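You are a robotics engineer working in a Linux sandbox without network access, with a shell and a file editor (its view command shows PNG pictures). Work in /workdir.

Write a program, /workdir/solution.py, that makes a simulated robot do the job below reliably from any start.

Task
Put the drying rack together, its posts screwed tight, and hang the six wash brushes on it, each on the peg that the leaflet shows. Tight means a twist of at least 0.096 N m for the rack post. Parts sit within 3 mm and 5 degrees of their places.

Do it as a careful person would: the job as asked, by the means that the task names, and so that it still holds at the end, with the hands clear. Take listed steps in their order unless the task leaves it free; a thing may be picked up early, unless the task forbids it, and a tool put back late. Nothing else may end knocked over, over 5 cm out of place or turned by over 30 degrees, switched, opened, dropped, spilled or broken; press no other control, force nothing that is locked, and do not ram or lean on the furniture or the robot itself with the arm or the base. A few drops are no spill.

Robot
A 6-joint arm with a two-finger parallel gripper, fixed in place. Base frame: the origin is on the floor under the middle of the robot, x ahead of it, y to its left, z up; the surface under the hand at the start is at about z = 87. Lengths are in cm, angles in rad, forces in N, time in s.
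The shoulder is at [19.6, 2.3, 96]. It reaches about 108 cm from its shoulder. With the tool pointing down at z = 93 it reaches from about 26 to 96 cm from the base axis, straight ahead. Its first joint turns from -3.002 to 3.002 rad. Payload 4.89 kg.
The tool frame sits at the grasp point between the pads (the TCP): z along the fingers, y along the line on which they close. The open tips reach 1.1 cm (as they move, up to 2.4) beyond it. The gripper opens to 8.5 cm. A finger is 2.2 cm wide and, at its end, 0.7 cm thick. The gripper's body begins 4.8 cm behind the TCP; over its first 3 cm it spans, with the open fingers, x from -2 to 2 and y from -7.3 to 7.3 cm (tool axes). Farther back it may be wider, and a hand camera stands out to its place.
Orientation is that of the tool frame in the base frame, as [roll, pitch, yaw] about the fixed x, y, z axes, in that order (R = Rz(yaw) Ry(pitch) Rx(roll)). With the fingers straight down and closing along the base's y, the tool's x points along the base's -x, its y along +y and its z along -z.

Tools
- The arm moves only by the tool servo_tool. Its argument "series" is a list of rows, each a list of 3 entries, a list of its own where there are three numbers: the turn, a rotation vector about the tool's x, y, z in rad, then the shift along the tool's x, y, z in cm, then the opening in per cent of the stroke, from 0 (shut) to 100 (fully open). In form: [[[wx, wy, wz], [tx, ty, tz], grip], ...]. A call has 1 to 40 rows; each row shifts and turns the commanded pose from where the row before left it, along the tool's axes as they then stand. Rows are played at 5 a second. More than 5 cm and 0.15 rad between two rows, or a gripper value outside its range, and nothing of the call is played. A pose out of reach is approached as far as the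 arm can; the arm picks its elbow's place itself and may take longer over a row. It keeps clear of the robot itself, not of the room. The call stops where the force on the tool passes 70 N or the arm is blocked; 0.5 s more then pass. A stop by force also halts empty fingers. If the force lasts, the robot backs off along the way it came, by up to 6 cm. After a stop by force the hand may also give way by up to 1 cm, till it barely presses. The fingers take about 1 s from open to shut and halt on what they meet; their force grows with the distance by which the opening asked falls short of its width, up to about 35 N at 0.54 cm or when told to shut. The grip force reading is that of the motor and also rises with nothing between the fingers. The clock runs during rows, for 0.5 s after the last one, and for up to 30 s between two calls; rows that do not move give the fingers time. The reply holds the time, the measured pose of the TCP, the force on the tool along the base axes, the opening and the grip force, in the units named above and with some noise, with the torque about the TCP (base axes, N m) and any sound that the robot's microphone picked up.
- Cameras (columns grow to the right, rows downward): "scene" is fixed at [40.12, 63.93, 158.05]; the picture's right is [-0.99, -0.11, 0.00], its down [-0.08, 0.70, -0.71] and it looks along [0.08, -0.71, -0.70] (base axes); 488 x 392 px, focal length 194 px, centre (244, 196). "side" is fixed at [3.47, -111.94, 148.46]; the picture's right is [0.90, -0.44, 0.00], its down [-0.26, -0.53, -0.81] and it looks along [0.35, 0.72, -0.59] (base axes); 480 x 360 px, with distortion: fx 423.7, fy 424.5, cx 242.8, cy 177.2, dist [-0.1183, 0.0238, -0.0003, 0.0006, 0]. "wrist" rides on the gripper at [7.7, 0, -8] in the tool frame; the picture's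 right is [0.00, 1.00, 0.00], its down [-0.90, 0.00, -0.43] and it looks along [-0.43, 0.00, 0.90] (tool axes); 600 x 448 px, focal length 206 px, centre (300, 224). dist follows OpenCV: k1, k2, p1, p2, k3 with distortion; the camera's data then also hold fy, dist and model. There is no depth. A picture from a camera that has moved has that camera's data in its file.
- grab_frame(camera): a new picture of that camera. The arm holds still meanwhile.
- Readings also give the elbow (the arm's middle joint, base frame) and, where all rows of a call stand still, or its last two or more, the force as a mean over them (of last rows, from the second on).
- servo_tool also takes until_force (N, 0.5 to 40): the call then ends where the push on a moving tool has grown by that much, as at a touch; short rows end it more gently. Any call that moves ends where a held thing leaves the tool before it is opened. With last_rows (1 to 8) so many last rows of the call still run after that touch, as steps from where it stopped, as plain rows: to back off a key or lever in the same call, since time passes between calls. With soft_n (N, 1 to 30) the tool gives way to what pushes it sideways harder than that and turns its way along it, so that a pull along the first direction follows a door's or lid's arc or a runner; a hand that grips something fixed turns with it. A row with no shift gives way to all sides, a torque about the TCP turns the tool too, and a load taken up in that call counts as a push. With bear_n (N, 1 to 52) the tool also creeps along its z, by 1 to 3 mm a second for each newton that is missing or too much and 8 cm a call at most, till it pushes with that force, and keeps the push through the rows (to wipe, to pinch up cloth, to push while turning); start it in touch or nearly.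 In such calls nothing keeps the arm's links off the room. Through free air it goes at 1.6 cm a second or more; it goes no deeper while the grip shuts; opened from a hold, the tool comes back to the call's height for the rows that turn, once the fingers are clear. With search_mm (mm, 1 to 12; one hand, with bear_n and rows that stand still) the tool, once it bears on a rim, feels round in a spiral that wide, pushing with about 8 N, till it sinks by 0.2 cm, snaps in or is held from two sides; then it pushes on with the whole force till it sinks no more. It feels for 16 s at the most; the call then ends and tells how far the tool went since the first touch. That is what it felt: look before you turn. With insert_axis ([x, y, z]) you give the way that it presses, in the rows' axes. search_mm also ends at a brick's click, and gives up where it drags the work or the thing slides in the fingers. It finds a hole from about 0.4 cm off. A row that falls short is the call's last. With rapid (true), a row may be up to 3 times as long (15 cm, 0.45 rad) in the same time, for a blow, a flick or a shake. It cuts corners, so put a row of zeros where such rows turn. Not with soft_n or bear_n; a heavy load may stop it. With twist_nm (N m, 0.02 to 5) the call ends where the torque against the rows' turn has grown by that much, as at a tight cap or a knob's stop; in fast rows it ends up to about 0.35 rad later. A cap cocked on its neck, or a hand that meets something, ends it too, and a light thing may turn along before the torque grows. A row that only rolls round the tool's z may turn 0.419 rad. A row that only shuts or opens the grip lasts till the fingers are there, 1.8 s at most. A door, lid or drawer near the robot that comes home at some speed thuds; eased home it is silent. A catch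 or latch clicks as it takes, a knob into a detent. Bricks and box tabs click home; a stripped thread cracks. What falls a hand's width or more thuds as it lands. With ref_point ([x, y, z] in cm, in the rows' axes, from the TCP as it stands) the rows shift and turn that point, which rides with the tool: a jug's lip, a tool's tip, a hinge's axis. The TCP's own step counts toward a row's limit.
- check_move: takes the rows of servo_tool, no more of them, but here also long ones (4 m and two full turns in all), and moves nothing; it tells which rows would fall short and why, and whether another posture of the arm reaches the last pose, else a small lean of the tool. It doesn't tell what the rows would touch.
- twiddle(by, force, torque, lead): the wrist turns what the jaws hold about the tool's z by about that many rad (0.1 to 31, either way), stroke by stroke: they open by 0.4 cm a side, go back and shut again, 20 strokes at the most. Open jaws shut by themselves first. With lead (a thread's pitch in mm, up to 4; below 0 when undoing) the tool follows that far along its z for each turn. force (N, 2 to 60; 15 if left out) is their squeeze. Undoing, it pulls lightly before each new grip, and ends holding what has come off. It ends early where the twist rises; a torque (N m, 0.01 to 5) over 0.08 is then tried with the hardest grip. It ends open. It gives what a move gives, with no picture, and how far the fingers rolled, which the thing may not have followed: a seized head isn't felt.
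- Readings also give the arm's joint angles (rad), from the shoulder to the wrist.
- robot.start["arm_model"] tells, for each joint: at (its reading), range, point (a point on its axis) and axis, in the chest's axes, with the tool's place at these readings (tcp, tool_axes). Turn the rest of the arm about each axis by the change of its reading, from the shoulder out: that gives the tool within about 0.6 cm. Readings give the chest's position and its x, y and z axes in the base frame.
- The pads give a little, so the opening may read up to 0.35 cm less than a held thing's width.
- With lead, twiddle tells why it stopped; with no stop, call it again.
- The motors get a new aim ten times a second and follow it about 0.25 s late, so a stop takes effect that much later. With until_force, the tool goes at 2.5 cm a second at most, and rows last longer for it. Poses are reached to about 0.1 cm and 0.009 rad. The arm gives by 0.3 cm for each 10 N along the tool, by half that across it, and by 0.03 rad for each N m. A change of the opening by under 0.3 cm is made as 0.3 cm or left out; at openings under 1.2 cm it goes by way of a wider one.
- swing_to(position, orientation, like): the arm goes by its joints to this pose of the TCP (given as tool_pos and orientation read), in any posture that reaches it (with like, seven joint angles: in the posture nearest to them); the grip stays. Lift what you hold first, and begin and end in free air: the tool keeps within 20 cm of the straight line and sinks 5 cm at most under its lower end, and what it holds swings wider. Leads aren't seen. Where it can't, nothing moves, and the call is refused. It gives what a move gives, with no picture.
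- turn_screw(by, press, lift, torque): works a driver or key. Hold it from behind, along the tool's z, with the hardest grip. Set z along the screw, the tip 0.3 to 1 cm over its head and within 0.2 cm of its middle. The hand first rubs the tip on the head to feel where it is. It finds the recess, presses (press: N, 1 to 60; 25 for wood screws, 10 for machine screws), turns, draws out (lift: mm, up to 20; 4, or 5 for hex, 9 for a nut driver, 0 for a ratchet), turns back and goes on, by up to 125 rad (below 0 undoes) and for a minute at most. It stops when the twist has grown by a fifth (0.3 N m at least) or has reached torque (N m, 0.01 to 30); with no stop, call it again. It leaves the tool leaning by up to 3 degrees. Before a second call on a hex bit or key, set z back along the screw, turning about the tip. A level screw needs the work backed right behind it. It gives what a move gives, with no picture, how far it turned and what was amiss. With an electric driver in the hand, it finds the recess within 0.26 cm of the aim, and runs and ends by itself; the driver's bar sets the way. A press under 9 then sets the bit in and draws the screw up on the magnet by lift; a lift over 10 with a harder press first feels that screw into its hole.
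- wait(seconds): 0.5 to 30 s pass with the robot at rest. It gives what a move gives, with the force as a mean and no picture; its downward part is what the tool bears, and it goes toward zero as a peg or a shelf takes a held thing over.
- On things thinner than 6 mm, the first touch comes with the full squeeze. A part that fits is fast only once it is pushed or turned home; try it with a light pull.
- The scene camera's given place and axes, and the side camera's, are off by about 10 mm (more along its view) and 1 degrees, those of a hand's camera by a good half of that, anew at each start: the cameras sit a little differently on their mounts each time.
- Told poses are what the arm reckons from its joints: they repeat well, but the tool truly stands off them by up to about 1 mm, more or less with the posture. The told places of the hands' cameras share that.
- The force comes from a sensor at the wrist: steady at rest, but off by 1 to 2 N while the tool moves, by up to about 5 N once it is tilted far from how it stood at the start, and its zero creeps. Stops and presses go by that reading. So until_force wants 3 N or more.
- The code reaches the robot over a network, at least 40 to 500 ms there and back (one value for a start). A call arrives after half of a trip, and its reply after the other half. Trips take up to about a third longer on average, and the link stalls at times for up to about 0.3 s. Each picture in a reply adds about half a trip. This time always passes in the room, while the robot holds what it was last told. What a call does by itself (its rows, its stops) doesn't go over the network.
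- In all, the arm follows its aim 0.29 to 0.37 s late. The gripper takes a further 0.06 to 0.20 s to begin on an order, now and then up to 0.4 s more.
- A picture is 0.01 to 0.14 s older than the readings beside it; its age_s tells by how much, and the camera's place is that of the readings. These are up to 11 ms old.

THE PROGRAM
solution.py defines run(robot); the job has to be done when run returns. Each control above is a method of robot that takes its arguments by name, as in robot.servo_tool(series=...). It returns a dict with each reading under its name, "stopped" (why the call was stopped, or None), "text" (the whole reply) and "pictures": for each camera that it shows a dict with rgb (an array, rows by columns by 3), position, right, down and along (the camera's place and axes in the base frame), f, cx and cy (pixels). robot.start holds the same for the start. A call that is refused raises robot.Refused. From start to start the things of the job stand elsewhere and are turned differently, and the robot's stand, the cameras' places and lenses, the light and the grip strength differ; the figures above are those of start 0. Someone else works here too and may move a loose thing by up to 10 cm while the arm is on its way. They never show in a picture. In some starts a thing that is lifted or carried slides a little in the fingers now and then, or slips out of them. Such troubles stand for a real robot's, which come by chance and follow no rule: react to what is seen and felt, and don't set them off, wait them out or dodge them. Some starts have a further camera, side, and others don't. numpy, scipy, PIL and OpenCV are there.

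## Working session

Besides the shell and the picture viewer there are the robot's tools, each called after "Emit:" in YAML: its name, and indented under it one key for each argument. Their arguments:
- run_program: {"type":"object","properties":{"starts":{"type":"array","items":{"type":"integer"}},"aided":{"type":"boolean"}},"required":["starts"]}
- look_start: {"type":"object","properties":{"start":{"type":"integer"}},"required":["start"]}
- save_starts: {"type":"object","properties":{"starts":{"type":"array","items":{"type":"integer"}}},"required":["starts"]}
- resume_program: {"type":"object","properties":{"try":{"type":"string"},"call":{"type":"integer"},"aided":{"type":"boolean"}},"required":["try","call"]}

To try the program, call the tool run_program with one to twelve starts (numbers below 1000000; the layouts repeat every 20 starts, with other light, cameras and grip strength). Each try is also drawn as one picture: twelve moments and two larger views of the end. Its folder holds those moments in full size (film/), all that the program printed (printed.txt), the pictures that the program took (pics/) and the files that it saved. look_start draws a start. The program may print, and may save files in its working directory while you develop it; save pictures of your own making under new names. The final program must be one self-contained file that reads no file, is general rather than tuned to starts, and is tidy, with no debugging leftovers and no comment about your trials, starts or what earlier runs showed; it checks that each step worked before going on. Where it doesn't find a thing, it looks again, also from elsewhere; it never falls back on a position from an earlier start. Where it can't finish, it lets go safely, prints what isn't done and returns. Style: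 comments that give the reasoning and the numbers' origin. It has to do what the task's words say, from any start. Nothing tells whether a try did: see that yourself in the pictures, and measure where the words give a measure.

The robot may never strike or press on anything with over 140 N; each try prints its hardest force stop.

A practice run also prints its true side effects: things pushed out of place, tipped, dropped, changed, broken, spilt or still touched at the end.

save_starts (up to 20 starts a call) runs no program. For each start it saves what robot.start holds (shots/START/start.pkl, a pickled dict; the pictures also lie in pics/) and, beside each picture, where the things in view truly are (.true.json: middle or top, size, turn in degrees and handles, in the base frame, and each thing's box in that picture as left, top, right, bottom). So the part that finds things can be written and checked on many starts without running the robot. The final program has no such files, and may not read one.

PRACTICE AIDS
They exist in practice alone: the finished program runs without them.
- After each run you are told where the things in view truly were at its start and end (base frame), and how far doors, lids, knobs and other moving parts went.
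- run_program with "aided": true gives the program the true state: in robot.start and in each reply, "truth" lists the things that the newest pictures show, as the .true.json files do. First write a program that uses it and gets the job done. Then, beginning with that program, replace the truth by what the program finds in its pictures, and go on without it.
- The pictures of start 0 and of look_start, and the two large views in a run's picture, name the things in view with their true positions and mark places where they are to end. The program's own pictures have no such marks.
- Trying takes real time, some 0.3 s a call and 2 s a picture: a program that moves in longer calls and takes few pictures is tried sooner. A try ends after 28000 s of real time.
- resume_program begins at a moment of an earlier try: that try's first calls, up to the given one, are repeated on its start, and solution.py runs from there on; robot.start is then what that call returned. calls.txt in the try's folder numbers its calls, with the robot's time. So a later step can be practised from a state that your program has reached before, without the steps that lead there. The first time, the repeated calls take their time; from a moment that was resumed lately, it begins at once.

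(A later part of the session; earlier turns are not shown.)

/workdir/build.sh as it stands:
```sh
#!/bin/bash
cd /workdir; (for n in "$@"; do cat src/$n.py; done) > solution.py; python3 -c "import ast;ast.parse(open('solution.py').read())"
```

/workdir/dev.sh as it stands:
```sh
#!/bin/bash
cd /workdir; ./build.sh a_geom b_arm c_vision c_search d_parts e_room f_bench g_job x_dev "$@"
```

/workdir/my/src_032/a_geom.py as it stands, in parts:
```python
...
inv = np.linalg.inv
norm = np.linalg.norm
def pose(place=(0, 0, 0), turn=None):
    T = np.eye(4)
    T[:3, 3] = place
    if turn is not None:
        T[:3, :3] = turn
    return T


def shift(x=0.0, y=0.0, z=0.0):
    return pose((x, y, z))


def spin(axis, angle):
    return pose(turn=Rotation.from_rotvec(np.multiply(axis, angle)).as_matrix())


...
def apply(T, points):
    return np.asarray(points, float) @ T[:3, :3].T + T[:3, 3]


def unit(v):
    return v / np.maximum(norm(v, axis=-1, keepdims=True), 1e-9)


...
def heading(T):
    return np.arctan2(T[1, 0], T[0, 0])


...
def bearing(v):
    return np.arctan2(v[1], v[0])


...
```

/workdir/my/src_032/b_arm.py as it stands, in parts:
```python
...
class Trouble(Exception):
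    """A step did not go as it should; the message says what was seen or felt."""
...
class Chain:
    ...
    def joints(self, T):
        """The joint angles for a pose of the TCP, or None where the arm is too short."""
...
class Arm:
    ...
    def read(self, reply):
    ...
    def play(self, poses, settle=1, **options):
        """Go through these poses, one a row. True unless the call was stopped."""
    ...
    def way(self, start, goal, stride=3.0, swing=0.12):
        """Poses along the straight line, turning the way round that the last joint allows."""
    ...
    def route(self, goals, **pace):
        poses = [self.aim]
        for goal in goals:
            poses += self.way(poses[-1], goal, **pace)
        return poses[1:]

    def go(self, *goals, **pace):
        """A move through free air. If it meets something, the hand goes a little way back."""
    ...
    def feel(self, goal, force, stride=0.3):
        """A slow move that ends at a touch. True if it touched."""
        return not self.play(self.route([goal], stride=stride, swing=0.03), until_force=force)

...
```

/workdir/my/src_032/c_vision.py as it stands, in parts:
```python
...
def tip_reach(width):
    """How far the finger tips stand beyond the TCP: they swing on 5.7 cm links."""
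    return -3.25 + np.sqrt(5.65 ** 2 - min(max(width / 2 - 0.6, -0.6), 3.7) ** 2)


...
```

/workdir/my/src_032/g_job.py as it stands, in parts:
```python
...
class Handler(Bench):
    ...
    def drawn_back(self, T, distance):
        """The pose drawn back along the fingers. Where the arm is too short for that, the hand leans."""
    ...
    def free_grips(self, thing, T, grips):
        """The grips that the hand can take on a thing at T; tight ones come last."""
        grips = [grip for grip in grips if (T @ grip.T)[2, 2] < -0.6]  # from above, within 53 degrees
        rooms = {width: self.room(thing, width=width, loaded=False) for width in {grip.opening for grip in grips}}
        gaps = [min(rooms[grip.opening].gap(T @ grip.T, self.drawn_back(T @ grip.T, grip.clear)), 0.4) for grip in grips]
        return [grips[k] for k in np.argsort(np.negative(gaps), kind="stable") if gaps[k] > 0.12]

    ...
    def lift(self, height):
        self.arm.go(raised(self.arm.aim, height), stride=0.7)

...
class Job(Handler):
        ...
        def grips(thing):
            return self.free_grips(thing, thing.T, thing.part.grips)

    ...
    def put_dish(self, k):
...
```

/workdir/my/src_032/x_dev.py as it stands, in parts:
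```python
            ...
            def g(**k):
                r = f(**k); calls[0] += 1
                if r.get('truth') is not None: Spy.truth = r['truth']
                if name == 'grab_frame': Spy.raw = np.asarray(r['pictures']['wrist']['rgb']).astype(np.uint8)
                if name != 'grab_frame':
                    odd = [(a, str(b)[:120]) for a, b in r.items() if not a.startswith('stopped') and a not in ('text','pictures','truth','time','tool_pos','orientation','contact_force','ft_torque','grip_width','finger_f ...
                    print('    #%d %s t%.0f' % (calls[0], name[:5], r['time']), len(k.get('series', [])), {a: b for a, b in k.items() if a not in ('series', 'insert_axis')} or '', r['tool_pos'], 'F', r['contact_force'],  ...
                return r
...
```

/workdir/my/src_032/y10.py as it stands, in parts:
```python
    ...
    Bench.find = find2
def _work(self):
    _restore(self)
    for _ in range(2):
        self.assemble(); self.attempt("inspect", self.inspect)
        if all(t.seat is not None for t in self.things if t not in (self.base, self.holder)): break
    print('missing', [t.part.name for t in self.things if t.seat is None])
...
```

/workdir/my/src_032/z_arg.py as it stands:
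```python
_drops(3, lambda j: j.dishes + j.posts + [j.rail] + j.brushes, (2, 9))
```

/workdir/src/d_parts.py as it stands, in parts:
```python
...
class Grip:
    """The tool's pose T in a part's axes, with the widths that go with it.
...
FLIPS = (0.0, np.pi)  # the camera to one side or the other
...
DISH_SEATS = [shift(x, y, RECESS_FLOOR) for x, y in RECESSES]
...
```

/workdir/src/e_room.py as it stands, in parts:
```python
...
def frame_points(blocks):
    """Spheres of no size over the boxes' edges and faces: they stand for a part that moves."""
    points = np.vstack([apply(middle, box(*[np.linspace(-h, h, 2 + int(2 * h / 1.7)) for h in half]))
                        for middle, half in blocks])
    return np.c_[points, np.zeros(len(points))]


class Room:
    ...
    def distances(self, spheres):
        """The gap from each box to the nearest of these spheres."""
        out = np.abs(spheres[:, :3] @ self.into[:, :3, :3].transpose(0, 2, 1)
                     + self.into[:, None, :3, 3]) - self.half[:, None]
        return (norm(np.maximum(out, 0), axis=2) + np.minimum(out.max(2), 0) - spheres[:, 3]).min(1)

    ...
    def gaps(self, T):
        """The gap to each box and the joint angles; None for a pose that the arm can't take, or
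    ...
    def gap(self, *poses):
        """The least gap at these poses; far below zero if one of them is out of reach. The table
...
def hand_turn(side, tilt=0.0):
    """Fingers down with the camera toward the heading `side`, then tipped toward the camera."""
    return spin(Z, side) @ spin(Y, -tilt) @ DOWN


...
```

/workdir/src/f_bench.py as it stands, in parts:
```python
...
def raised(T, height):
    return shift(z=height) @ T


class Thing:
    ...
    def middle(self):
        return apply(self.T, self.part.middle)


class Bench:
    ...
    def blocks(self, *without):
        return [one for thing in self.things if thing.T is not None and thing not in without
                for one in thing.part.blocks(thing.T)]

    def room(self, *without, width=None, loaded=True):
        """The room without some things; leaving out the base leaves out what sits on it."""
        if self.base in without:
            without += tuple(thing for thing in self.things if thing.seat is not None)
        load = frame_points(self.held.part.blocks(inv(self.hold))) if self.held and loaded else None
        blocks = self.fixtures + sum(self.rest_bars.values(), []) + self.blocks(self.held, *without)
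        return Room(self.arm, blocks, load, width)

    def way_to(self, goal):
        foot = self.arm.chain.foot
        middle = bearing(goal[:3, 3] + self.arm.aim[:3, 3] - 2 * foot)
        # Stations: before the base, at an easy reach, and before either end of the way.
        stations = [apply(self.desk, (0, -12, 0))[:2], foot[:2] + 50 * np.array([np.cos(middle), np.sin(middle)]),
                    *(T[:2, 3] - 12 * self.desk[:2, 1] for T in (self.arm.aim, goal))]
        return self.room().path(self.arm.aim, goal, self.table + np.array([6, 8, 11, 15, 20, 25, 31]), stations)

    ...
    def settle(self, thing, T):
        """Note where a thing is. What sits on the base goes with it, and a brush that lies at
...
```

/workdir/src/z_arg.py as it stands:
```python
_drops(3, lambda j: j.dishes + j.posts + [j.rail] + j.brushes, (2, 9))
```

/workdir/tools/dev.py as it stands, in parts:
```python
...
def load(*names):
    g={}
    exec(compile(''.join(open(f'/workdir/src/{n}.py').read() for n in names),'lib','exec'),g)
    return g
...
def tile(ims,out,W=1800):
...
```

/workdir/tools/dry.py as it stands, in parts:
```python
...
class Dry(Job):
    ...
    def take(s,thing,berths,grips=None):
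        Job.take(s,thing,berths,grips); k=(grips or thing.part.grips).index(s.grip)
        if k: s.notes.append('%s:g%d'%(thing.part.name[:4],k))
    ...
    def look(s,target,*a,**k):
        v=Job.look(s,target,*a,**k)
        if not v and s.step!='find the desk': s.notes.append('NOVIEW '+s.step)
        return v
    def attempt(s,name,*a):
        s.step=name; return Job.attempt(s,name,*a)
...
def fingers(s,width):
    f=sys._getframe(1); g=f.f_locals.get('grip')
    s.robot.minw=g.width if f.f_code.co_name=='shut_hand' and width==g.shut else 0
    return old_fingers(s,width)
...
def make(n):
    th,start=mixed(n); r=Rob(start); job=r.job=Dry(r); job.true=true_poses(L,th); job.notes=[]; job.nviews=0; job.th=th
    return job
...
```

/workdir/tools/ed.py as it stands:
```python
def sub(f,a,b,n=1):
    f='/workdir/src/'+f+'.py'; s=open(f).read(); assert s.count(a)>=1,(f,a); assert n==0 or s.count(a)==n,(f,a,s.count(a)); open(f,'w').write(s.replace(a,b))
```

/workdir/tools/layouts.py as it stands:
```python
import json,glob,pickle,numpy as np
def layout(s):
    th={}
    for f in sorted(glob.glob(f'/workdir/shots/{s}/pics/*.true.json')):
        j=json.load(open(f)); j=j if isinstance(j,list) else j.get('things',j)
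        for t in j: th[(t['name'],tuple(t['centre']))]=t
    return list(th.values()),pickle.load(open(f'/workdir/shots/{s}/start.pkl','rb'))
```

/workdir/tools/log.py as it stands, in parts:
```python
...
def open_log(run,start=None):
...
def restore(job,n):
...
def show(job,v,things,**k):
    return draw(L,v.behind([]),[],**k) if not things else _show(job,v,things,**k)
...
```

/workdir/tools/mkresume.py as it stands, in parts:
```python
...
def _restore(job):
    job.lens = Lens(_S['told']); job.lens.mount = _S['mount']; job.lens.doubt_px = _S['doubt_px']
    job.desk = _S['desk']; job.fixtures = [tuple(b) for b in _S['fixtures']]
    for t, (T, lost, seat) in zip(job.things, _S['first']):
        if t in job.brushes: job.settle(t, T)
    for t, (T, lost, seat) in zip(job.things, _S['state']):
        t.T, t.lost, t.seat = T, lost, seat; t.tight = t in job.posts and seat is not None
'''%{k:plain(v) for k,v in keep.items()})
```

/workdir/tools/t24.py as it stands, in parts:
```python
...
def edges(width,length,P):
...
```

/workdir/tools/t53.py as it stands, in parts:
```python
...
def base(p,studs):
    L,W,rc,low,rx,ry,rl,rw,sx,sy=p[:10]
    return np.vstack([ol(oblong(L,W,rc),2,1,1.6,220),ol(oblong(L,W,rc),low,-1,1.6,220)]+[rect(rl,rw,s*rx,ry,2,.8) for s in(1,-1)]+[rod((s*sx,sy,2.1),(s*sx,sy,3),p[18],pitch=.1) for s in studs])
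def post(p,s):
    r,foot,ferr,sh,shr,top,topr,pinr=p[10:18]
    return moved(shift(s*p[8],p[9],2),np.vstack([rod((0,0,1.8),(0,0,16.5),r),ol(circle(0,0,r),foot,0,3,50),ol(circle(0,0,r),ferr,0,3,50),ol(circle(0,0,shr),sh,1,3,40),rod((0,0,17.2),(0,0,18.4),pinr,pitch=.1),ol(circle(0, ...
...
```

```bash
cd /workdir/tools && sed -i "s/k=(grips or thing.part.grips).index(s.grip)/k=99 if s.grip.rough else (grips or thing.part.grips).index(s.grip)/" dry.py && timeout 570 python3 dry.py $(seq 1019 1069) > ../my/dry_b.txt 2>&1; cat ../my/dry_b.txt | sed 's/ bad  near$//; s/cal8 //; s/ [a-z ]*:g[0-9] / /g; s/ [a-z ]*:g21//g' | cut -c1-400
```

```text
(6, 4)1019 rows 3287 cpu 43 short -4.5 dish:g99 dish:g99 dish:g99 dish:g99 dish:g99 dish:g99 dish:g99 dish:g99 dish:g99 dish:g99 dish:g99 dish:g99 dish:g99 dish:g99 dish:g99 dish:g99 dish:g99 dish:g99 dish:g99 dish:g99 dish:g99 dish:g99 dish:g99 dish:g99 dish:g99 dish:g99 dish:g99 bad  near 
   left dish: no clear way leads to [ 40. -53.  93.] x3; left dish: the dish has to be taken another way x27; Not in place: dish, dish, post, post, rail, red brush, yellow brush, green brush, blue brush, white brush, black brush. x1
(17, 11)1020 rows 1176 cpu 5 short -2.7 cal8
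(3, 7)1021 rows 1244 cpu 9 short -0.7 base->[-3.  -3.5] 0.00 rail:g1
(17, 0)1022 rows 1079 cpu 5 short -0.1 dish:g1 rail:g1
(5, 6)1023 rows 1388 cpu 9 short -1.2 base->[-4.  -1.5] 0.00
(11, 6)1024 rows 1309 cpu 10 short -0.8 base->[-0.  -0.5] 0.00 post:g1
(14, 16)1025 rows 1462 cpu 15 short 0.8 base->[-8.  -6.5] -0.30 gree:g17 bad  near 
   green brush: the green brush has to be taken another way x1
(12, 3)1026 rows 1276 cpu 10 short -0.6 base->[-5.  -2.5] 0.00 post:g2
(12, 0)1027 rows 1180 cpu 6 short -1.5 cal8
(11, 16)1028 rows 1350 cpu 42 short 2.7 base->[-5.  -2.5] 0.00 dish:g24 base->[-5. -6.] -0.30 base->[-6. -6.] -0.30 NOVIEW right post NOVIEW right post NOVIEW right post NOVIEW right post NOVIEW right post NOVIEW right post NOVIEW right post NOVIEW right post NOVIEW right post NOVIEW right post NOVIEW right post NOVIEW right post NOVIEW right post NOVIEW right post NOVIEW right post NOVIEW right p
   right post: there is no room to lay the post down x10; right post: the fingers can't get at the post x20; Not in place: post, post, rail, red brush, yellow brush, green brush, blue brush, white brush, black brush. x1
(11, 16)1029 rows 1344 cpu 41 short 3.2 base->[-5.  -2.5] 0.00 dish:g24 base->[-6.  -4.5] -0.20 base->[-6. -6.] -0.30 NOVIEW right post NOVIEW right post NOVIEW right post NOVIEW right post NOVIEW right post NOVIEW right post NOVIEW right post NOVIEW right post NOVIEW right post NOVIEW right post NOVIEW right post NOVIEW right post NOVIEW right post NOVIEW right post NOVIEW right post NOVIEW right
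   right post: there is no room to lay the post down x10; right post: the fingers can't get at the post x20; Not in place: post, post, rail, red brush, yellow brush, green brush, blue brush, white brush, black brush. x1
(7, 4)1030 rows 1187 cpu 5 short -5.2 post:g1 rail:g1
(17, 13)1031 rows 1147 cpu 5 short -8.0 rail:g1
(8, 17)1032 rows 1223 cpu 5 short -5.8
(11, 16)1033 rows 1863 cpu 179 short 11.9 bad  near 
   turn the base: the fingers can't get at the base x30; Not in place: dish, dish, post, post, rail, red brush, yellow brush, green brush, blue brush, white brush, black brush. x1
(12, 19)1034 rows 1141 cpu 6 short -4.4 dish:g1
(3, 6)1035 rows 1247 cpu 9 short -0.7 base->[-1.  -1.5] -0.00 rail:g1
(7, 5)1036 rows 1186 cpu 6 short -0.9 bad  near ['lid 2.0 blue brush']
(7, 6)1037 rows 1180 cpu 6 short 0.1 post:g1
(8, 6)1038 rows 1268 cpu 6 short -1.1 post:g1
(10, 17)1039 rows 1364 cpu 6 short -7.0 blac:g15 bad  near 
   black brush: the black brush has to be taken another way x1
(6, 16)1040 rows 4361 cpu 136 short 3.0 dish:g5 base->[ -6.  -10.5] -0.30 post:g2 post:g4 post:g6 post:g8 post:g10 post:g11 post:g2 post:g4 post:g6 post:g8 post:g10 post:g11 post:g2 post:g4 bad  near 
   right post: the post has to be taken another way x30; Not in place: post, post, rail, red brush, yellow brush, green brush, blue brush, white brush, black brush. x1
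(17, 18)1041 rows 1087 cpu 5 short -3.0 dish:g1 rail:g1
(15, 7)1042 rows 1342 cpu 10 short -0.6 base->[-4.  -2.5] 0.00 post:g2
(13, 3)1043 rows 1358 cpu 10 short -0.5 base->[  1. -10.] -0.10 gree:g15
(5, 0)1044 rows 1347 cpu 9 short -1.5 base->[-0.  -0.5] -0.00 dish:g1
(14, 16)1045 rows 1408 cpu 15 short 0.8 base->[-8.  -6.5] -0.30 gree:g17 bad  near 
   green brush: the green brush has to be taken another way x1
(0, 1)1046 rows 1155 cpu 6 short -8.0 rail:g1
(2, 11)1047 rows 1206 cpu 5 short -1.7 blue:g2
(14, 14)1048 rows 1265 cpu 9 short -1.1 base->[-2. -1.] 0.00
(18, 5)1049 rows 1173 cpu 5 short -0.6 rail:g1
(6, 9)1050 rows 1232 cpu 5 short -7.4
(1, 15)1051 rows 1223 cpu 6 short -3.0 rail:g1
(12, 5)1052 rows 1196 cpu 6 short -1.7 cal8
lib:213: UserWarning: Gimbal lock detected. Setting third angle to zero since it is not possible to uniquely determine all angles.
(5, 16)1053 rows 1462 cpu 15 short -0.7 base->[-8.  -2.5] 0.00 base->[-9.  -7.5] -0.30 gree:g23 whit:g2
(5, 0)1054 rows 1373 cpu 9 short -0.9 base->[ 0.  -0.5] -0.00 post:g1
(9, 15)1055 rows 1202 cpu 5 short -3.0 rail:g1
(13, 18)1056 rows 1230 cpu 6 short -4.8 post:g1
(16, 7)1057 rows 1375 cpu 11 short 0.5 base->[-2.  -2.5] -0.10 dish:g24 dish:g16
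(19, 0)1058 rows 1440 cpu 10 short -3.1 base->[-0.  -0.5] 0.00 rail:g1
(12, 9)1059 rows 1227 cpu 5 short -9.2 blue:g2
(1, 19)1060 rows 1221 cpu 5 short -2.9 post:g2
(19, 12)1061 rows 1325 cpu 10 short -4.4 base->[-0.  -0.5] -0.00
(17, 13)1062 rows 1168 cpu 5 short -10.3 post:g2
(8, 19)1063 rows 1211 cpu 5 short -1.8 post:g2 rail:g1
(16, 5)1064 rows 1373 cpu 9 short -3.2 base->[ 0.  -0.5] 0.00
(18, 19)1065 rows 1196 cpu 5 short -2.6 post:g1 rail:g1
(19, 8)1066 rows 1493 cpu 10 short -7.7 base->[-0.  -0.5] -0.00 post:g1
(0, 18)1067 rows 1160 cpu 5 short -2.8 rail:g1
```

```bash
cd /workdir/tools && cat > t68.py <<'E'
from dry import *
n=int(sys.argv[1]); job=make(n); np.set_printoptions(precision=2,suppress=True,linewidth=200)
job.attempt("find the desk", job.find_desk); job.attempt("survey", job.survey)
for t in job.things: print(t.part.name,apply(inv(job.desk),t.middle),round(heading(inv(job.desk)@t.T),2))
print('foot',apply(inv(job.desk),job.arm.chain.foot))
d=job.dishes[0]
fg=job.free_grips(d,d.T,d.part.grips); print([d.part.grips.index(g) for g in fg])
try: job.put_dish(0)
except Trouble as e: print(e)
print(job.notes, job.arm.T, job.room().gaps(job.arm.T))
E
python3 t68.py 1019
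```

```text
base [0.  0.  1.6] 0.0
post [-26.82  -0.04  10.6 ] 1.43
post [-20.83  -2.33  10.6 ] 1.43
holder [-23.78  -1.13   1.15] -0.37
dish [ -8.54 -16.11   0.85] 0.26
dish [  5.17 -10.53   0.85] 0.24
rail [ -0.53 -24.93   0.8 ] -3.02
red brush [-27.38 -21.29   1.55] 1.52
yellow brush [-39.61 -20.41   1.55] 1.52
green brush [-19.17 -21.4    1.55] 1.52
blue brush [-35.52 -20.27   1.55] 1.52
white brush [-23.19 -20.74   1.55] 1.52
black brush [-31.42 -20.13   1.55] 1.52
foot [-62.98 -32.77   8.99]
[0, 1, 2, 3, 4, 5, 6, 7, 8, 9, 10, 11, 12, 13, 14, 15, 16, 17, 18, 19, 20, 21, 22, 23, 24, 25, 26, 27, 28, 29, 30, 31, 32, 33, 34, 35, 36, 37, 38, 39, 40, 41]
no clear way leads to [ 40. -53.  93.]
['cal8'] [[  0.39  -0.92  -0.    30.09]
 [ -0.92  -0.39  -0.   -51.58]
 [  0.     0.    -1.    92.12]
 [  0.     0.     0.     1.  ]] (array([ 2.  , 37.45, 18.34, 18.44, 10.52, 12.8 , 22.77, 24.39,  2.46,  6.3 , 18.69, 20.52,  6.4 ,  9.17, 14.61, 16.65,  7.71, 13.7 , 18.25, 14.87, 14.55, 10.94, 11.09, 10.86, 14.07,  3.68,  6.91,
       11.98,  8.86,  6.52,  5.67,  4.76,  4.64, 11.99, 12.91, 24.25, 24.64,  3.78,  5.61, 20.17, 20.9 ,  7.84,  9.25, 16.09, 17.17,  9.55,  9.64]), array([-1.37,  0.28,  1.84,  2.12,  1.57,  2.94]))
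```

```bash
cd /workdir/tools && cat >> t68.py <<'E'
seat=DISH_SEATS[0]; room=job.room(); print(job.arm.chain.low,job.arm.chain.high)
for s in (seat,seat@spin(Z,np.pi)):
    goal=job.base.T@shift(0,-4.5,2)@s@job.hold; g,q=room.gaps(goal); print(q,None if g is None else g.min(), job.way_to(goal) is not None)
    if g is None: print(job.arm.chain.joints(goal)); continue
    for z in (0,15,31):
        a=pose(np.r_[job.arm.T[:2,3],max(87+z,job.arm.T[2,3])],job.arm.T[:3,:3]); b=pose(np.r_[goal[:2,3],max(87+z,goal[2,3])],goal[:3,:3])
        out=[room.gaps(T) for T in job.arm.way(a,b,stride=3,swing=.4)]
        print(z,[(float(round(g.min(),1)),int(g.argmin()),float(q[5].round(2))) if g is not None else None for g,q in out])
E
python3 t68.py 1019 | tail -10
```

```text
       11.98,  8.86,  6.52,  5.67,  4.76,  4.64, 11.99, 12.91, 24.25, 24.64,  3.78,  5.61, 20.17, 20.9 ,  7.84,  9.25, 16.09, 17.17,  9.55,  9.64]), array([-1.37,  0.28,  1.84,  2.12,  1.57,  2.94]))
[-2.97 -1.66  0.03 -1.15 -2.97 -3.05] [2.97 1.95 2.86 4.76 2.97 3.05]
[-1.21  0.4   1.63  2.03  1.57 -2.92] 1.2999999999999972 False
0 [None, None, (1.3, 25, -3.02), (1.3, 16, -2.92)]
15 [None, None, (8.7, 21, -3.02), (8.7, 21, -2.92)]
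31 [None, None, (9.9, 46, -3.02), (10.8, 46, -2.92)]
[-1.21  0.4   1.63  2.03  1.57  0.22] 1.2999999999999972 True
0 [(2.2, 0, 2.6), (2.3, 0, 2.26), (1.8, 16, 1.92), (0.8, 16, 1.58), (0.8, 16, 1.24), (1.0, 16, 0.9), (1.1, 16, 0.56), (1.3, 16, 0.22)]
15 [(8.7, 46, 2.6), (9.0, 46, 2.26), (9.3, 46, 1.92), (9.6, 46, 1.58), (7.7, 22, 1.24), (6.0, 22, 0.9), (5.2, 22, 0.56), (5.6, 22, 0.22)]
31 [(8.3, 46, 2.6), (8.6, 46, 2.26), (8.8, 46, 1.92), (9.2, 46, 1.58), (9.5, 46, 1.24), (9.9, 46, 0.9), (10.4, 46, 0.56), (10.8, 46, 0.22)]
```

```bash
cd /workdir/tools && python3 - <<'E'
from ed import sub
sub('b_arm','''        if norm(step[3:]) < 0.3 or a is None or b is None:
''','''        if a is None or b is None or (norm(step[3:]) < 0.3 and abs(b[5] - a[5]) < np.pi):
''')
sub('g_job','for yaw in np.arange(-3, 4) * 0.1 if','for yaw in np.arange(-6, 7) * 0.1 if')
E
timeout 570 python3 dry.py 16 1019 1025 1028 1029 1040 1053 2 3 7 14 2>&1 | sed 's/ bad  near$//; s/cal8 //; s/ [a-z ]*:g[0-9] / /g; s/ [a-z ]*:g21//g' | cut -c1-300
```

```text
16 rows 1586 cpu 25 short -0.8 base->[-2.  -2.5] -0.10 dish:g24 dish:g16 base->[ -9.  -10.5] 0.00 rail:g16 yell:g18 gree:g18 blue:g18
(6, 4)1019 rows 1246 cpu 6 short -4.5 post:g1
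(14, 16)1025 rows 1462 cpu 19 short 0.8 base->[-8.  -6.5] -0.30 gree:g17 bad  near 
   green brush: the green brush has to be taken another way x1
(11, 16)1028 rows 1495 cpu 64 short 1.8 base->[-5.  -2.5] 0.00 dish:g24 base->[-5. -8.] -0.50 base:g1 base->[-5. -8.] -0.50 NOVIEW right post NOVIEW right post NOVIEW right post NOVIEW right post NOVIEW right post NOVIEW right post NOVIEW right post NOVIEW right post NOVIEW right post NOVIEW right p
   right post: there is no room to lay the post down x10; right post: the fingers can't get at the post x20; Not in place: post, post, rail, red brush, yellow brush, green brush, blue brush, white brush, black brush. x1
(11, 16)1029 rows 1496 cpu 64 short 2.4 base->[-5.  -2.5] 0.00 dish:g24 base->[-6. -7.] -0.40 base:g1 base->[-6. -7.] -0.40 NOVIEW right post NOVIEW right post NOVIEW right post NOVIEW right post NOVIEW right post NOVIEW right post NOVIEW right post NOVIEW right post NOVIEW right post NOVIEW right p
   right post: there is no room to lay the post down x10; right post: the fingers can't get at the post x20; Not in place: post, post, rail, red brush, yellow brush, green brush, blue brush, white brush, black brush. x1
lib:213: UserWarning: Gimbal lock detected. Setting third angle to zero since it is not possible to uniquely determine all angles.
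(6, 16)1040 rows 4544 cpu 105 short 1.2 dish:g5 base->[ -7. -12.] -0.40 post:g2 post:g4 post:g7 post:g9 post:g10 base->[ -7. -12.] -0.40 post:g11 post:g2 post:g4 post:g7 post:g9 base->[ -7. -12.] -0.40 post:g10 post:g11 post:g2 post:g4 post:g7 bad  near 
   right post: the post has to be taken another way x30; Not in place: post, post, rail, red brush, yellow brush, green brush, blue brush, white brush, black brush. x1
(5, 16)1053 rows 1462 cpu 20 short -0.7 base->[-8.  -2.5] 0.00 base->[-9.  -7.5] -0.30 gree:g23 whit:g2
2 rows 1313 cpu 13 short -0.8 base->[-3. -8.] 0.00
3 rows 1247 cpu 11 short -0.7 base->[-5.  -3.5] -0.00 rail:g1
7 rows 1433 cpu 13 short -0.6 base->[-3.  -4.5] -0.00 gree:g2 bad  near 
   green brush: the green brush has to be taken another way x1
14 rows 1266 cpu 12 short -0.7 base->[-2.  -1.5] 0.00
```

```bash
cd /workdir && python3 - <<'E'
s=open('tools/mkresume.py').read()
s=s.replace('''        if t in job.brushes: job.settle(t, T)
''','''        if t in job.brushes: job.settle(t, T)
        t.T = T
    for twins in (job.dishes, job.posts): twins.sort(key=lambda t: t.middle @ job.desk[:3, 0])
''')
open('tools/mkresume.py','w').write(s)
E
grep -n "^== " runs/024_start304/printed.txt | head -8; python3 tools/mkresume.py 024_start304 63 && echo '_drops(5, lambda j: j.posts + [j.rail], (2, 22))' > src/z_arg.py && sed -i 's/^def _work(self):/def _work(self):/' src/y10.py && cat > src/y13.py <<'E'
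def _work(self):
    _restore(self)
    for step in [("right post", self.put_post, 1), ("left post", self.put_post, 0), ("rail", self.put_rail)]:
        if not self.attempt(*step):
            self.attempt("let go", self.empty_hand); break
    print('missing', [t.part.name for t in self.things if t.seat is None])
Job.work = _work
E
./dev.sh z_res y10 z_arg y13
```

```text
1:== find the desk #0 cpu 0
37:== survey #24 cpu 11
56:== turn the base #30 cpu 31
57:== left dish #30 cpu 31
99:== right dish #48 cpu 33
138:== draw the base near #63 cpu 34
139:== right post #63 cpu 34
177:== left post #84 cpu 35
```

Emit:
resume_program:
  try: "024_start304"
  call: 63

```text
start 304: the program ran to its end; ended at 310 s after 82 calls; force stops 0; side effects: none; picture: runs/034_start304/film.png
truly, at the start (base frame, cm): drying rack base middle [47.4, -58.2, 88.6], turned -85.0 degrees; drip dish middle [37.1, -51.6, 87.8], turned -91.0 degrees; drip dish middle [36.5, -64.7, 87.8], turned -98.0 degrees; peg rail middle [26.8, -62.0, 87.8], turned -97.0 degrees; red wash brush middle [33.2, -29.7, 88.5], turned -80.0 degrees; yellow wash brush middle [31.3, -17.6, 88.5], turned -80.0 degrees; green wash brush middle [34.9, -37.7, 88.5], turned -80.0 degrees; blue wash brush middle [32.4, -21.5, 88.5], turned -80.0 degrees; white wash brush middle [34.6, -33.6, 88.5], turned -80.0 degrees; black wash brush middle [33.5, -25.5, 88.5], turned -80.0 degrees; rack post middle [50.1, -23.7, 97.6], turned -106.0 degrees; rack post middle [48.4, -29.9, 97.6], turned -106.0 degrees; brush rest middle [34.0, -27.5, 87.6], turned -80.0 degrees; lid middle [62.0, -24.0, 103.7], turned -180.0 degrees; post holder middle [49.3, -26.8, 88.1], turned -106.0 degrees
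truly, at the end (base frame, cm): drying rack base middle [47.4, -58.2, 88.6], turned -85.0 degrees; drip dish middle [45.2, -52.5, 89.1], turned -85.0 degrees; drip dish middle [46.2, -64.2, 89.1], turned -85.0 degrees; peg rail middle [26.6, -62.0, 87.8], turned -96.0 degrees; red wash brush middle [33.2, -29.7, 88.5], turned -80.0 degrees; yellow wash brush middle [31.3, -17.6, 88.5], turned -80.0 degrees; green wash brush middle [34.9, -37.7, 88.5], turned -80.0 degrees; blue wash brush middle [32.4, -21.5, 88.5], turned -80.0 degrees; white wash brush middle [34.6, -33.6, 88.5], turned -80.0 degrees; black wash brush middle [33.5, -25.5, 88.5], turned -80.0 degrees; rack post middle [50.1, -23.7, 97.6], turned -106.0 degrees; rack post middle [31.5, -53.9, 88.0], turned -7.0 degrees; dropper middle [40.0, -78.0, 87.7], turned -160.0 degrees; art cupboard drawer middle [42.7, -50.0, 73.9], slid to 0.0 (shut 0.0, open 44.5); brush rest middle [34.0, -27.5, 87.6], turned -80.0 degrees; drying rack leaflet middle [66.4, -57.1, 100.3], turned -92.0 degrees
truly, parts that move: art cupboard drawer slides from 0 (shut) to 445 (open) mm: 0 at the start, 0 to 0 on the way, 0 at the end
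                                                                                                                                                                                                                                                                                                                                                                                                                                                                                                                                                                                                                                                                                                                                                                                                                                                                                                                                                                                                                                                                                                                                                                                                                                                                                                                                                                                                                                                                                                                                                                                                    
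#8 right post: TEST DROP row 15 at [-5.5  2.6 14.4]
  found post [ -5.7 -15.6   1. ] [0.21 1.57 0.  ]
#18 right post: the fingers can't get at the post
  found post [ -5.7 -15.6   1. ] [0.21 1.57 0.  ]
#26 right post: the fingers can't get at the post
  found post [ -5.7 -15.6   1.1] [0.21 1.57 0.  ]
#34 right post: the fingers can't get at the post
  found post [ -5.7 -15.6   1. ] [0.21 1.57 0.  ]
#42 right post: the fingers can't get at the post
  found post [ -5.7 -15.6   1.1] [0.21 1.57 0.  ]
#50 right post: the fingers can't get at the post
  found post [ -5.7 -15.6   1. ] [0.21 1.57 0.  ]
#58 right post: the fingers can't get at the post
  found post [ -5.7 -15.6   1. ] [0.21 1.57 0.  ]
#66 right post: the fingers can't get at the post
  found post [ -5.7 -15.6   1.1] [0.21 1.57 0.  ]
#74 right post: the fingers can't get at the post
  found post [ -5.7 -15.5   1. ] [0.21 1.57 0.  ]
#82 right post: the fingers can't get at the post
cpu 21
```

```bash
cd /workdir/tools && cat > t69.py <<'E'
from log import *
np.set_printoptions(precision=2,suppress=True,linewidth=200)
job=open_log('034_start304')
n=[i for i,g in enumerate(job.G) if g['call']>19][0]
v=restore(job,n); post=[p for p in job.posts if p.T[2,2]<.5][0]
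for g in post.part.grips[12:]:
    T=post.T@g.T; room=job.room(post,width=g.opening,loaded=False); gg,q=room.gaps(T)
    print(round(T[2,2],2),None if gg is None else (gg.min().round(2),gg.argmin()),job.arm.chain.joints(T), room.gap(job.drawn_back(T,5)))
ims=[show(job,restore(job,k),[post,job.rail],k=2,pad=60) for k in (n,n+2)]
tile(ims,'/workdir/my/s.png',1500)
E
python3 t69.py
```

```text
-0.94 (np.float64(-1.22), np.int64(13)) [-1.41  0.57  1.41  1.65  1.67  0.27] 3.47619221108718
-0.83 (np.float64(-1.2), np.int64(13)) [-1.44  0.73  1.16  1.31  1.72  0.22] 2.9295709687438736
-1.0 (np.float64(-1.2), np.int64(13)) [-1.39  0.45  1.64  1.99  1.6   0.31] 3.695642726667301
-0.94 (np.float64(-1.22), np.int64(13)) [-1.4   0.52  1.5   1.69  1.67  0.28] 3.4761921848425734
-0.83 (np.float64(-1.2), np.int64(13)) [-1.43  0.66  1.28  1.36  1.72  0.23] 2.929570942499267
-1.0 (np.float64(-1.2), np.int64(13)) [-1.37  0.4   1.72  2.02  1.6   0.32] 3.69564270042268
-0.94 (np.float64(-1.22), np.int64(13)) [-1.43  0.64  1.31  1.61  1.66  0.25] 3.4761922373317864
-0.83 (np.float64(-1.2), np.int64(13)) [-1.45  0.8   1.04  1.25  1.71  0.21] 2.92957099498848
-1.0 (np.float64(-1.2), np.int64(13)) [-1.4   0.51  1.55  1.96  1.6   0.3 ] 3.6956427529119074
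```

View /workdir/my/s.png

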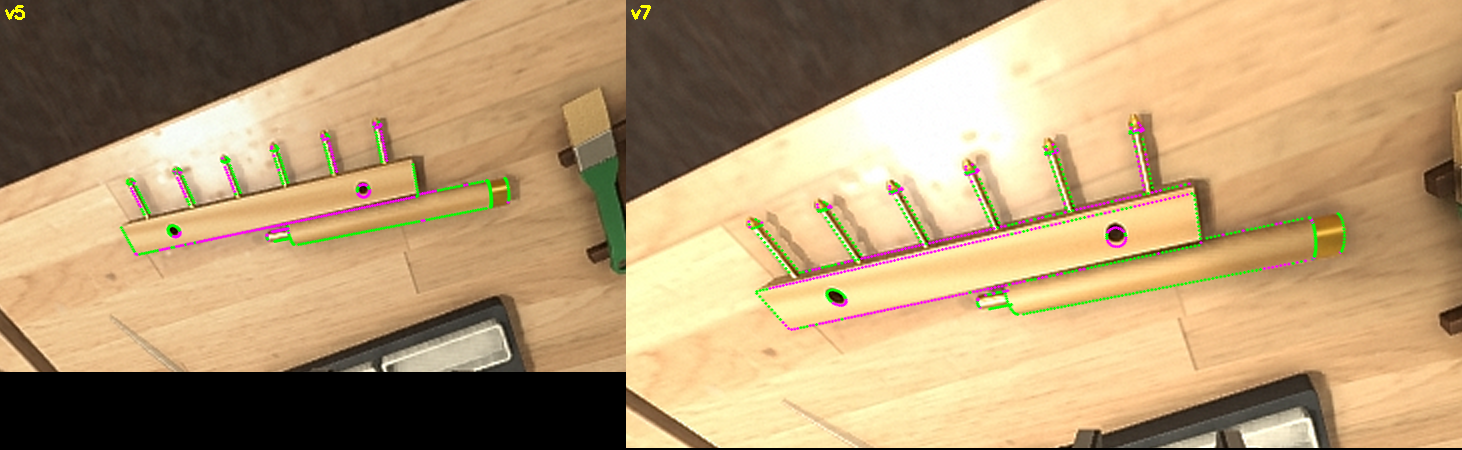

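```bash
cd /workdir && grep -H "left the tool" runs/0[0-2]*/printed.txt | grep -v "^runs/0\(2[5-9]\)" | cut -c1-175 | awk '!s[$0]++' | head -40; echo; grep -H "^[a-z ]*: it slipped" runs/*/printed.txt | cut -c1-120
```

```text
runs/007_start0/printed.txt:<run_path>.Trouble: the arm was stopped on its way: stopped in row 6: the held thing left the tool; the commanded pose is now the measured one
runs/009_start0/printed.txt:<run_path>.Trouble: the arm was stopped on its way: stopped in row 23: the held thing left the tool; the commanded pose is now the measured one
runs/015_start0/printed.txt:    #33 servo t87 4  [36.76, -56.67, 92.08] F [0.4, -0.1, -0.3] w 3.6 stopped in row 4: the held thing left the tool; the commanded pose is  
runs/015_start0/printed.txt:put in a dish: the arm was stopped on its way: stopped in row 4: the held thing left the tool; the commanded pose is now the measured one
runs/016_start0/printed.txt:    #70 servo t160 6  [44.62, -67.62, 92.87] F [-0.7, -0.4, 0.1] w 3.36 stopped in row 6: the held thing left the tool; the commanded pose is  
runs/016_start0/printed.txt:right dish: the arm did not get through: stopped in row 6: the held thing left the tool
runs/016_start0/printed.txt:#70 right dish: the arm did not get through: stopped in row 6: the held thing left the tool
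runs/017_start5/printed.txt:    #97 servo t242 7  [41.16, -59.75, 92.98] F [0.1, -0.1, -1.1] w 3.64 stopped in row 7: the held thing left the tool; the commanded pose is  
runs/017_start5/printed.txt:left dish: the arm did not get through: stopped in row 7: the held thing left the tool
runs/017_start5/printed.txt:    #120 servo t280 8 {'bear_n': 10, 'search_mm': 4} [41.31, -56.54, 91.81] F [-0.1, -0.1, -0.3] w 3.6 stopped in row 8: the held thing left the to
runs/017_start5/printed.txt:#97 left dish: the arm did not get through: stopped in row 7: the held thing left the tool
runs/018_start16/printed.txt:    #161 servo t631 4  [44.1, -38.89, 92.32] F [-0.6, 0.7, -2.2] w 0.0 stopped in row 4: the held thing left the tool; the commanded pose is  
runs/018_start16/printed.txt:    #596 servo t1986 25  [40.22, -51.05, 107.43] F [1.7, -0.9, -0.3] w 0.0 stopped in row 8: the held thing left the tool; the commanded pose is  
runs/018_start4/printed.txt:    #187 servo t576 27  [34.93, -40.75, 102.92] F [-1.1, 0.2, 0.2] w 0.0 stopped in row 6: the held thing left the tool; the commanded pose is  [('
runs/018_start4/printed.txt:    #222 servo t646 18  [37.19, -35.08, 96.54] F [-1.1, 0.6, 0.7] w 0.0 stopped in row 7: the held thing left the tool; the commanded pose is  [('h
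runs/019_start0/printed.txt:    #38 servo t96 30  [48.52, -50.55, 107.03] F [-0.1, 0.8, 0.0] w 0.0 stopped in row 13: the held thing left the tool; the commanded pose is 
runs/019_start0/printed.txt:    #69 servo t160 21  [47.49, -60.82, 100.11] F [1.3, 0.3, 0.5] w 0.0 stopped in row 6: the held thing left the tool; the commanded pose is  
runs/023_start5/printed.txt:    #133 servo t475 4  [20.74, -61.13, 91.73] F [-0.2, 0.4, -0.8] w 0.0 stopped in row 4: the held thing left the tool; the commanded pose is  
runs/023_start5/printed.txt:    #217 servo t636 4  [29.48, -28.42, 92.34] F [-0.4, 0.6, -1.4] w 0.0 stopped in row 4: the held thing left the tool; the commanded pose is  
runs/024_start301/printed.txt:    #41 servo t106 3  [41.65, -49.04, 93.26] F [-0.1, -0.2, -0.8] w 3.36 stopped in row 3: the held thing left the tool; the commanded pose is  
runs/024_start301/printed.txt:    #179 servo t592 18  [32.62, -35.06, 97.75] F [0.1, -1.0, -0.8] w 0.0 stopped in row 7: the held thing left the tool; the commanded pose is  
runs/024_start305/printed.txt:    #38 servo t100 4  [44.25, -64.47, 93.31] F [-0.3, 0.4, 0.2] w 0.0 stopped in row 4: the held thing left the tool; the commanded pose is  
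runs/024_start305/printed.txt:    #60 servo t142 15  [37.58, -61.93, 95.17] F [-0.4, -0.2, 0.3] w 0.0 stopped in row 8: the held thing left the tool; the commanded pose is  

runs/018_start16/printed.txt:red brush: it slipped out of the fingers
runs/018_start16/printed.txt:white brush: it slipped out of the fingers
runs/018_start4/printed.txt:green brush: it slipped out of the fingers
runs/018_start4/printed.txt:blue brush: it slipped out of the fingers
runs/019_start0/printed.txt:right post: it slipped out of the fingers
runs/019_start0/printed.txt:right post: it slipped out of the fingers
runs/023_start5/printed.txt:rail: it slipped out of the fingers
runs/023_start5/printed.txt:blue brush: it slipped out of the fingers
runs/024_start301/printed.txt:left dish: it slipped out of the fingers
runs/024_start301/printed.txt:blue brush: it slipped out of the fingers
runs/024_start305/printed.txt:turn the base: it slipped out of the fingers
runs/024_start305/printed.txt:turn the base: it slipped out of the fingers
```

```bash
cd /workdir/tools && python3 - <<'E'
from ed import sub
sub('d_parts','''        self.height = np.ptp(boxes, axis=(0, 1))[2]
''','''        self.size = np.ptp(boxes, axis=(0, 1))
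''')
sub('g_job','self.arm.width < part.height + 0.3','self.arm.width < part.size[2] + 0.3')
sub('g_job','self.table + thing.part.height + 0.15','self.table + thing.part.size[2] + 0.15')
sub('g_job','thing.part.height + 0.3) * (0.4','thing.part.size[2] + 0.3) * (0.4')
sub('d_parts','''    + [Grip((x, 0, -0.8), 2.0, 3.4, lean, np.pi, frame=spin(Y, -np.pi / 2)) for x in (12, 9, 15) for lean in (0.35, 0.6, 0.1)],
''','''    + [Grip((x, 0, -0.8), 2.0, 3.0, lean, flip, frame=spin(Y, -np.pi / 2))
       for flip in FLIPS[::-1] for x in (12, 9, 15, 6, 3) for lean in (0.35, 0.6, 0.1)],
''')
sub('g_job','''            thing.lost = True
            raise Trouble("the fingers can't get at the %s" % name)
''','''            thing.lost = True
            self.drag_clear(thing)
            raise Trouble("the fingers can't get at the %s as it lay" % name)
''')
sub('g_job','''    def shut_hand(self, thing, grip):
''','''    def drag_clear(self, thing):
        """Draw a lying thing sideways, away from what it lies against, with the finger tips resting
        on it. A post rolls under them and goes half as far, so they start as far back as they can."""
        part, along = thing.part, thing.T[:3, np.argmax(thing.part.size)]
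        if thing is self.base or abs(along[2]) > 0.5:
            return
        top = apply(thing.T, part.edges.place)[:, 2].max() + tip_reach(self.arm.fingers(1.4))
        room, side = self.room(thing), unit(np.cross(along, Z))
        away = max((side, -side), key=lambda way: room.distances(
            frame_points(part.blocks(pose(1.5 * way) @ thing.T)))[1:].min())
        for back, flip in itertools.product((0.7, 0.0), FLIPS):
            at = pose(np.r_[thing.middle[:2], top] - back * away) @ hand_turn(bearing(away) + flip)
            drag = pose((1.8 + 2 * back) * away)
            way = room.gap(at, drag @ at) > -0.05 and self.way_to(raised(at, 1.5))
            if way:
                self.arm.go(*way)
                self.arm.feel(raised(at, self.table + tip_reach(1.4) - top), 4.0)
                pressed = raised(self.arm.T, -0.15)
                self.arm.play(self.arm.route([pressed, drag @ pressed], stride=0.15), settle=3)
                return self.lift(3.0)

    def shut_hand(self, thing, grip):
''')
E
cd .. && python3 tools/mkresume.py 034_start304 19 && sed -n 80,83p runs/034_start304/calls.txt; cat > /tmp/chk.py <<'E'
import pickle
G=pickle.load(open('/workdir/runs/034_start304/log.pkl','rb'))
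print([g['call'] for g in G])
E
python3 /tmp/chk.py; grep -n "^    #1[6-9]\|^    #20" runs/034_start304/printed.txt | cut -c1-120
```

```text
80 172.1 s servo_tool
81 172.2 s grab_frame
82 177.5 s servo_tool
83 177.6 s grab_frame
[3, 12, 14, 16, 18, 20, 22, 24, 26, 28, 30, 32, 34, 36, 38, 40, 42, 44, 46, 48, 50, 52, 54, 56, 58, 60, 62, 64, 66, 68, 70, 72, 74, 76, 78, 80, 82]
22:    #16 view 3
23:    #17 servo t172 15  [31.55, -54.45, 101.46] F [-0.4, 0.3, -0.7] w 3.57  
24:    #18 view 4
45:    #19 servo t178 15  [30.72, -53.17, 111.8] F [-0.1, 0.0, -0.5] w 3.57  
46:    #20 view 5
```

```bash
cd /workdir && python3 - <<'E'
s=open('tools/mkresume.py').read()
s=s.replace("    for twins in (job.dishes, job.posts): twins.sort(key=lambda t: t.middle @ job.desk[:3, 0])\n","    for twins in (job.dishes, job.posts): twins.sort(key=lambda t: t.middle @ job.desk[:3, 0])\n")
open('tools/mkresume.py','w').write(s)
E
./dev.sh z_res y10 z_arg y13 && echo ok
```

```text
ok
```

Emit:
resume_program:
  try: "034_start304"
  call: 81

```text
start 304: the program ran to its end; ended at 427 s after 121 calls; force stops 0; side effects: dropper was pushed out of place; picture: runs/035_start304/film.png
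truly, at the start (base frame, cm): drying rack base middle [47.4, -58.2, 88.6], turned -85.0 degrees; drip dish middle [37.1, -51.6, 87.8], turned -91.0 degrees; drip dish middle [36.5, -64.7, 87.8], turned -98.0 degrees; peg rail middle [26.8, -62.0, 87.8], turned -97.0 degrees; red wash brush middle [33.2, -29.7, 88.5], turned -80.0 degrees; yellow wash brush middle [31.3, -17.6, 88.5], turned -80.0 degrees; green wash brush middle [34.9, -37.7, 88.5], turned -80.0 degrees; blue wash brush middle [32.4, -21.5, 88.5], turned -80.0 degrees; white wash brush middle [34.6, -33.6, 88.5], turned -80.0 degrees; black wash brush middle [33.5, -25.5, 88.5], turned -80.0 degrees; rack post middle [50.1, -23.7, 97.6], turned -106.0 degrees; rack post middle [48.4, -29.9, 97.6], turned -106.0 degrees; brush rest middle [34.0, -27.5, 87.6], turned -80.0 degrees; lid middle [62.0, -24.0, 103.7], turned -180.0 degrees; post holder middle [49.3, -26.8, 88.1], turned -106.0 degrees
truly, at the end (base frame, cm): drying rack base middle [47.4, -58.2, 88.6], turned -85.0 degrees; drip dish middle [45.2, -52.5, 89.1], turned -85.0 degrees; drip dish middle [46.2, -64.2, 89.1], turned -85.0 degrees; peg rail middle [26.6, -62.0, 87.8], turned -96.0 degrees; red wash brush middle [33.2, -29.7, 88.5], turned -80.0 degrees; yellow wash brush middle [31.3, -17.6, 88.5], turned -80.0 degrees; green wash brush middle [34.9, -37.7, 88.5], turned -80.0 degrees; blue wash brush middle [32.4, -21.5, 88.5], turned -80.0 degrees; white wash brush middle [34.6, -33.6, 88.5], turned -80.0 degrees; black wash brush middle [33.5, -25.5, 88.5], turned -80.0 degrees; rack post middle [50.1, -23.7, 97.6], turned -106.0 degrees; rack post middle [34.8, -89.5, 88.0], turned -131.0 degrees; dropper middle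 [27.7, -85.4, 87.4], turned 136.0 degrees; saucer middle [38.0, -102.0, 88.0], turned -180.0 degrees; saucer middle [38.0, -119.0, 88.0], turned -180.0 degrees; glue stick middle [64.0, -102.0, 91.8], turned -180.0 degrees
truly, parts that move: art cupboard drawer slides from 0 (shut) to 445 (open) mm: 0 at the start, 0 to 0 on the way, 0 at the end
                                                                                                                                                                                                                                                                                                                                                                                                                                                                                                                                                                                                                                                                                                                                                                                                                                                                                                                                                                                                                                                                                                                                                                                                                                                                                                                                                                                                                         
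  found post [ -5.7 -15.6   1. ] [0.21 1.57 0.  ]
#16 right post: TEST DROP row 15 at [ 5.1 -1.9 16.9]
  found post [ 30.1 -15.1   1. ] [-0.76  1.57  0.  ]
#49 right post: the fingers can't get at the post as it lay
  found post [ 30.1 -15.1   1. ] [-0.76  1.57  0.  ]
#58 right post: the fingers can't get at the post as it lay
  found post [ 30.1 -15.1   1. ] [-0.76  1.57  0.  ]
#67 right post: the fingers can't get at the post as it lay
  found post [ 30.1 -15.1   1. ] [-0.76  1.57  0.  ]
#76 right post: the fingers can't get at the post as it lay
  found post [ 30.1 -15.1   1. ] [-0.76  1.57  0.  ]
#85 right post: the fingers can't get at the post as it lay
  found post [ 30.1 -15.1   1. ] [-0.76  1.57  0.  ]
#94 right post: the fingers can't get at the post as it lay
  found post [ 30.1 -15.1   1. ] [-0.76  1.57  0.  ]
#103 right post: the fingers can't get at the post as it lay
  found post [ 30.1 -15.1   1. ] [-0.76  1.57  0.  ]
#112 right post: the fingers can't get at the post as it lay
  found post [ 30.1 -15.1   1. ] [-0.76  1.57  0.  ]
#121 right post: the fingers can't get at the post as it lay
cpu 32
```

```bash
cd /workdir && grep -v "^      " runs/035_start304/printed.txt | sed -n 1,24p | cut -c1-140; cd tools && cat > t69.py <<'E'
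from log import *
np.set_printoptions(precision=2,suppress=True,linewidth=200)
job=open_log('035_start304')
n=[i for i,g in enumerate(job.G) if g['call']>50][0]
v=restore(job,n); post=[p for p in job.posts if p.T[2,2]<.5][0]
print(post.T)
for g in post.part.grips[12:]:
    T=post.T@g.T; room=job.room(post,width=g.opening,loaded=False); gg,q=room.gaps(T)
    print(g.place,round(T[2,2],2),norm(T[:2,3]-(6,0)).round(1),None if gg is None else (gg.min().round(2),gg.argmin()),job.arm.chain.joints(T), room.gap(job.drawn_back(T,5)))
E
python3 t69.py
```

```text
== right post #0 cpu 0
    #1 servo t176 15  [30.81, -53.19, 111.76] F [-0.2, 0.0, -0.5] w 3.57  
    #2 view 0
    #3 servo t180 15  [32.12, -53.31, 111.78] F [-0.2, 0.2, -0.4] w 3.57  
    #4 view 1
    #5 servo t184 15  [31.98, -53.6, 101.4] F [-0.5, 0.2, 0.4] w 3.57  
    #6 view 2
    #7 servo t188 15  [31.66, -54.42, 101.39] F [0.1, 0.3, -0.4] w 3.57  
    #8 view 3
solution.py:1840: UserWarning: Gimbal lock detected. Setting third angle to zero since it is not possible to uniquely determine all angles.
  self.know(post)
    #9 servo t191 2  [31.54, -54.47, 101.39] F [-0.1, 0.3, -0.7] w 2.97  
    #10 servo t193 9  [31.65, -51.59, 94.03] F [0.3, -1.0, 0.2] w 2.97  
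    #11 view 4
    #12 servo t194 2  [31.74, -51.13, 93.06] F [0.6, -0.9, -0.3] w 2.97  
    #13 servo t197 9 {'until_force': 6.0} [32.03, -48.87, 89.81] F [0.0, -0.9, -0.3] w 2.97  
    #14 servo t199 2  [32.03, -48.87, 89.82] F [-0.4, -0.6, 0.0] w 1.95  
    #15 servo t201 6  [32.08, -48.9, 92.77] F [-0.1, -0.5, -1.2] w 1.95  
    #16 servo t205 18  [44.2, -62.75, 98.83] F [-0.9, -0.2, 0.3] w 2.49  
right post: TEST DROP row 15 at [ 5.1 -1.9 16.9]
    #17 servo t207 2  [44.23, -62.78, 98.82] F [-0.9, 0.2, 0.3] w 2.97  
    #18 servo t209 7  [40.51, -61.04, 101.62] F [-0.7, -0.6, 0.1] w 2.97  
    #19 servo t211 8  [42.6, -58.79, 111.04] F [-0.4, 0.2, -0.5] w 2.97  
    #20 view 5
[[ -0.     0.66   0.75  27.73]
 [  0.     0.75  -0.66 -83.23]
 [ -1.    -0.    -0.    88.02]
 [  0.     0.     0.     1.  ]]
[ 0.8  0.  12. ] -0.94 96.9 None None -100.0
[ 0.8  0.  12. ] -0.83 97.4 None None -100.0
[ 0.8  0.  12. ] -1.0 96.4 None None -100.0
[0.8 0.  9. ] -0.94 94.3 None None -100.0
[0.8 0.  9. ] -0.83 94.8 None None -100.0
[0.8 0.  9. ] -1.0 93.8 None None -100.0
[ 0.8  0.  15. ] -0.94 99.6 None None -100.0
[ 0.8  0.  15. ] -0.83 100.0 None None -100.0
[ 0.8  0.  15. ] -1.0 99.0 None None -100.0
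[0.8 0.  6. ] -0.94 91.8 None None -100.0
[0.8 0.  6. ] -0.83 92.2 None None -100.0
[0.8 0.  6. ] -1.0 91.3 None None -100.0
[0.8 0.  3. ] -0.94 89.2 None None -100.0
[0.8 0.  3. ] -0.83 89.7 None None -100.0
[0.8 0.  3. ] -1.0 88.7 None None 11.049227467777404
[ 0.8  0.  12. ] -0.94 96.9 None None -100.0
[ 0.8  0.  12. ] -0.83 97.4 None None -100.0
[ 0.8  0.  12. ] -1.0 96.4 None None -100.0
[0.8 0.  9. ] -0.94 94.3 None None -100.0
[0.8 0.  9. ] -0.83 94.8 None None -100.0
[0.8 0.  9. ] -1.0 93.8 None None -100.0
[ 0.8  0.  15. ] -0.94 99.6 None None -100.0
[ 0.8  0.  15. ] -0.83 100.0 None None -100.0
[ 0.8  0.  15. ] -1.0 99.0 None None -100.0
[0.8 0.  6. ] -0.94 91.8 None None -100.0
[0.8 0.  6. ] -0.83 92.2 None None -100.0
[0.8 0.  6. ] -1.0 91.3 None None -100.0
[0.8 0.  3. ] -0.94 89.2 None None -100.0
[0.8 0.  3. ] -0.83 89.7 None None -100.0
[0.8 0.  3. ] -1.0 88.7 None None 11.049227467777392
```

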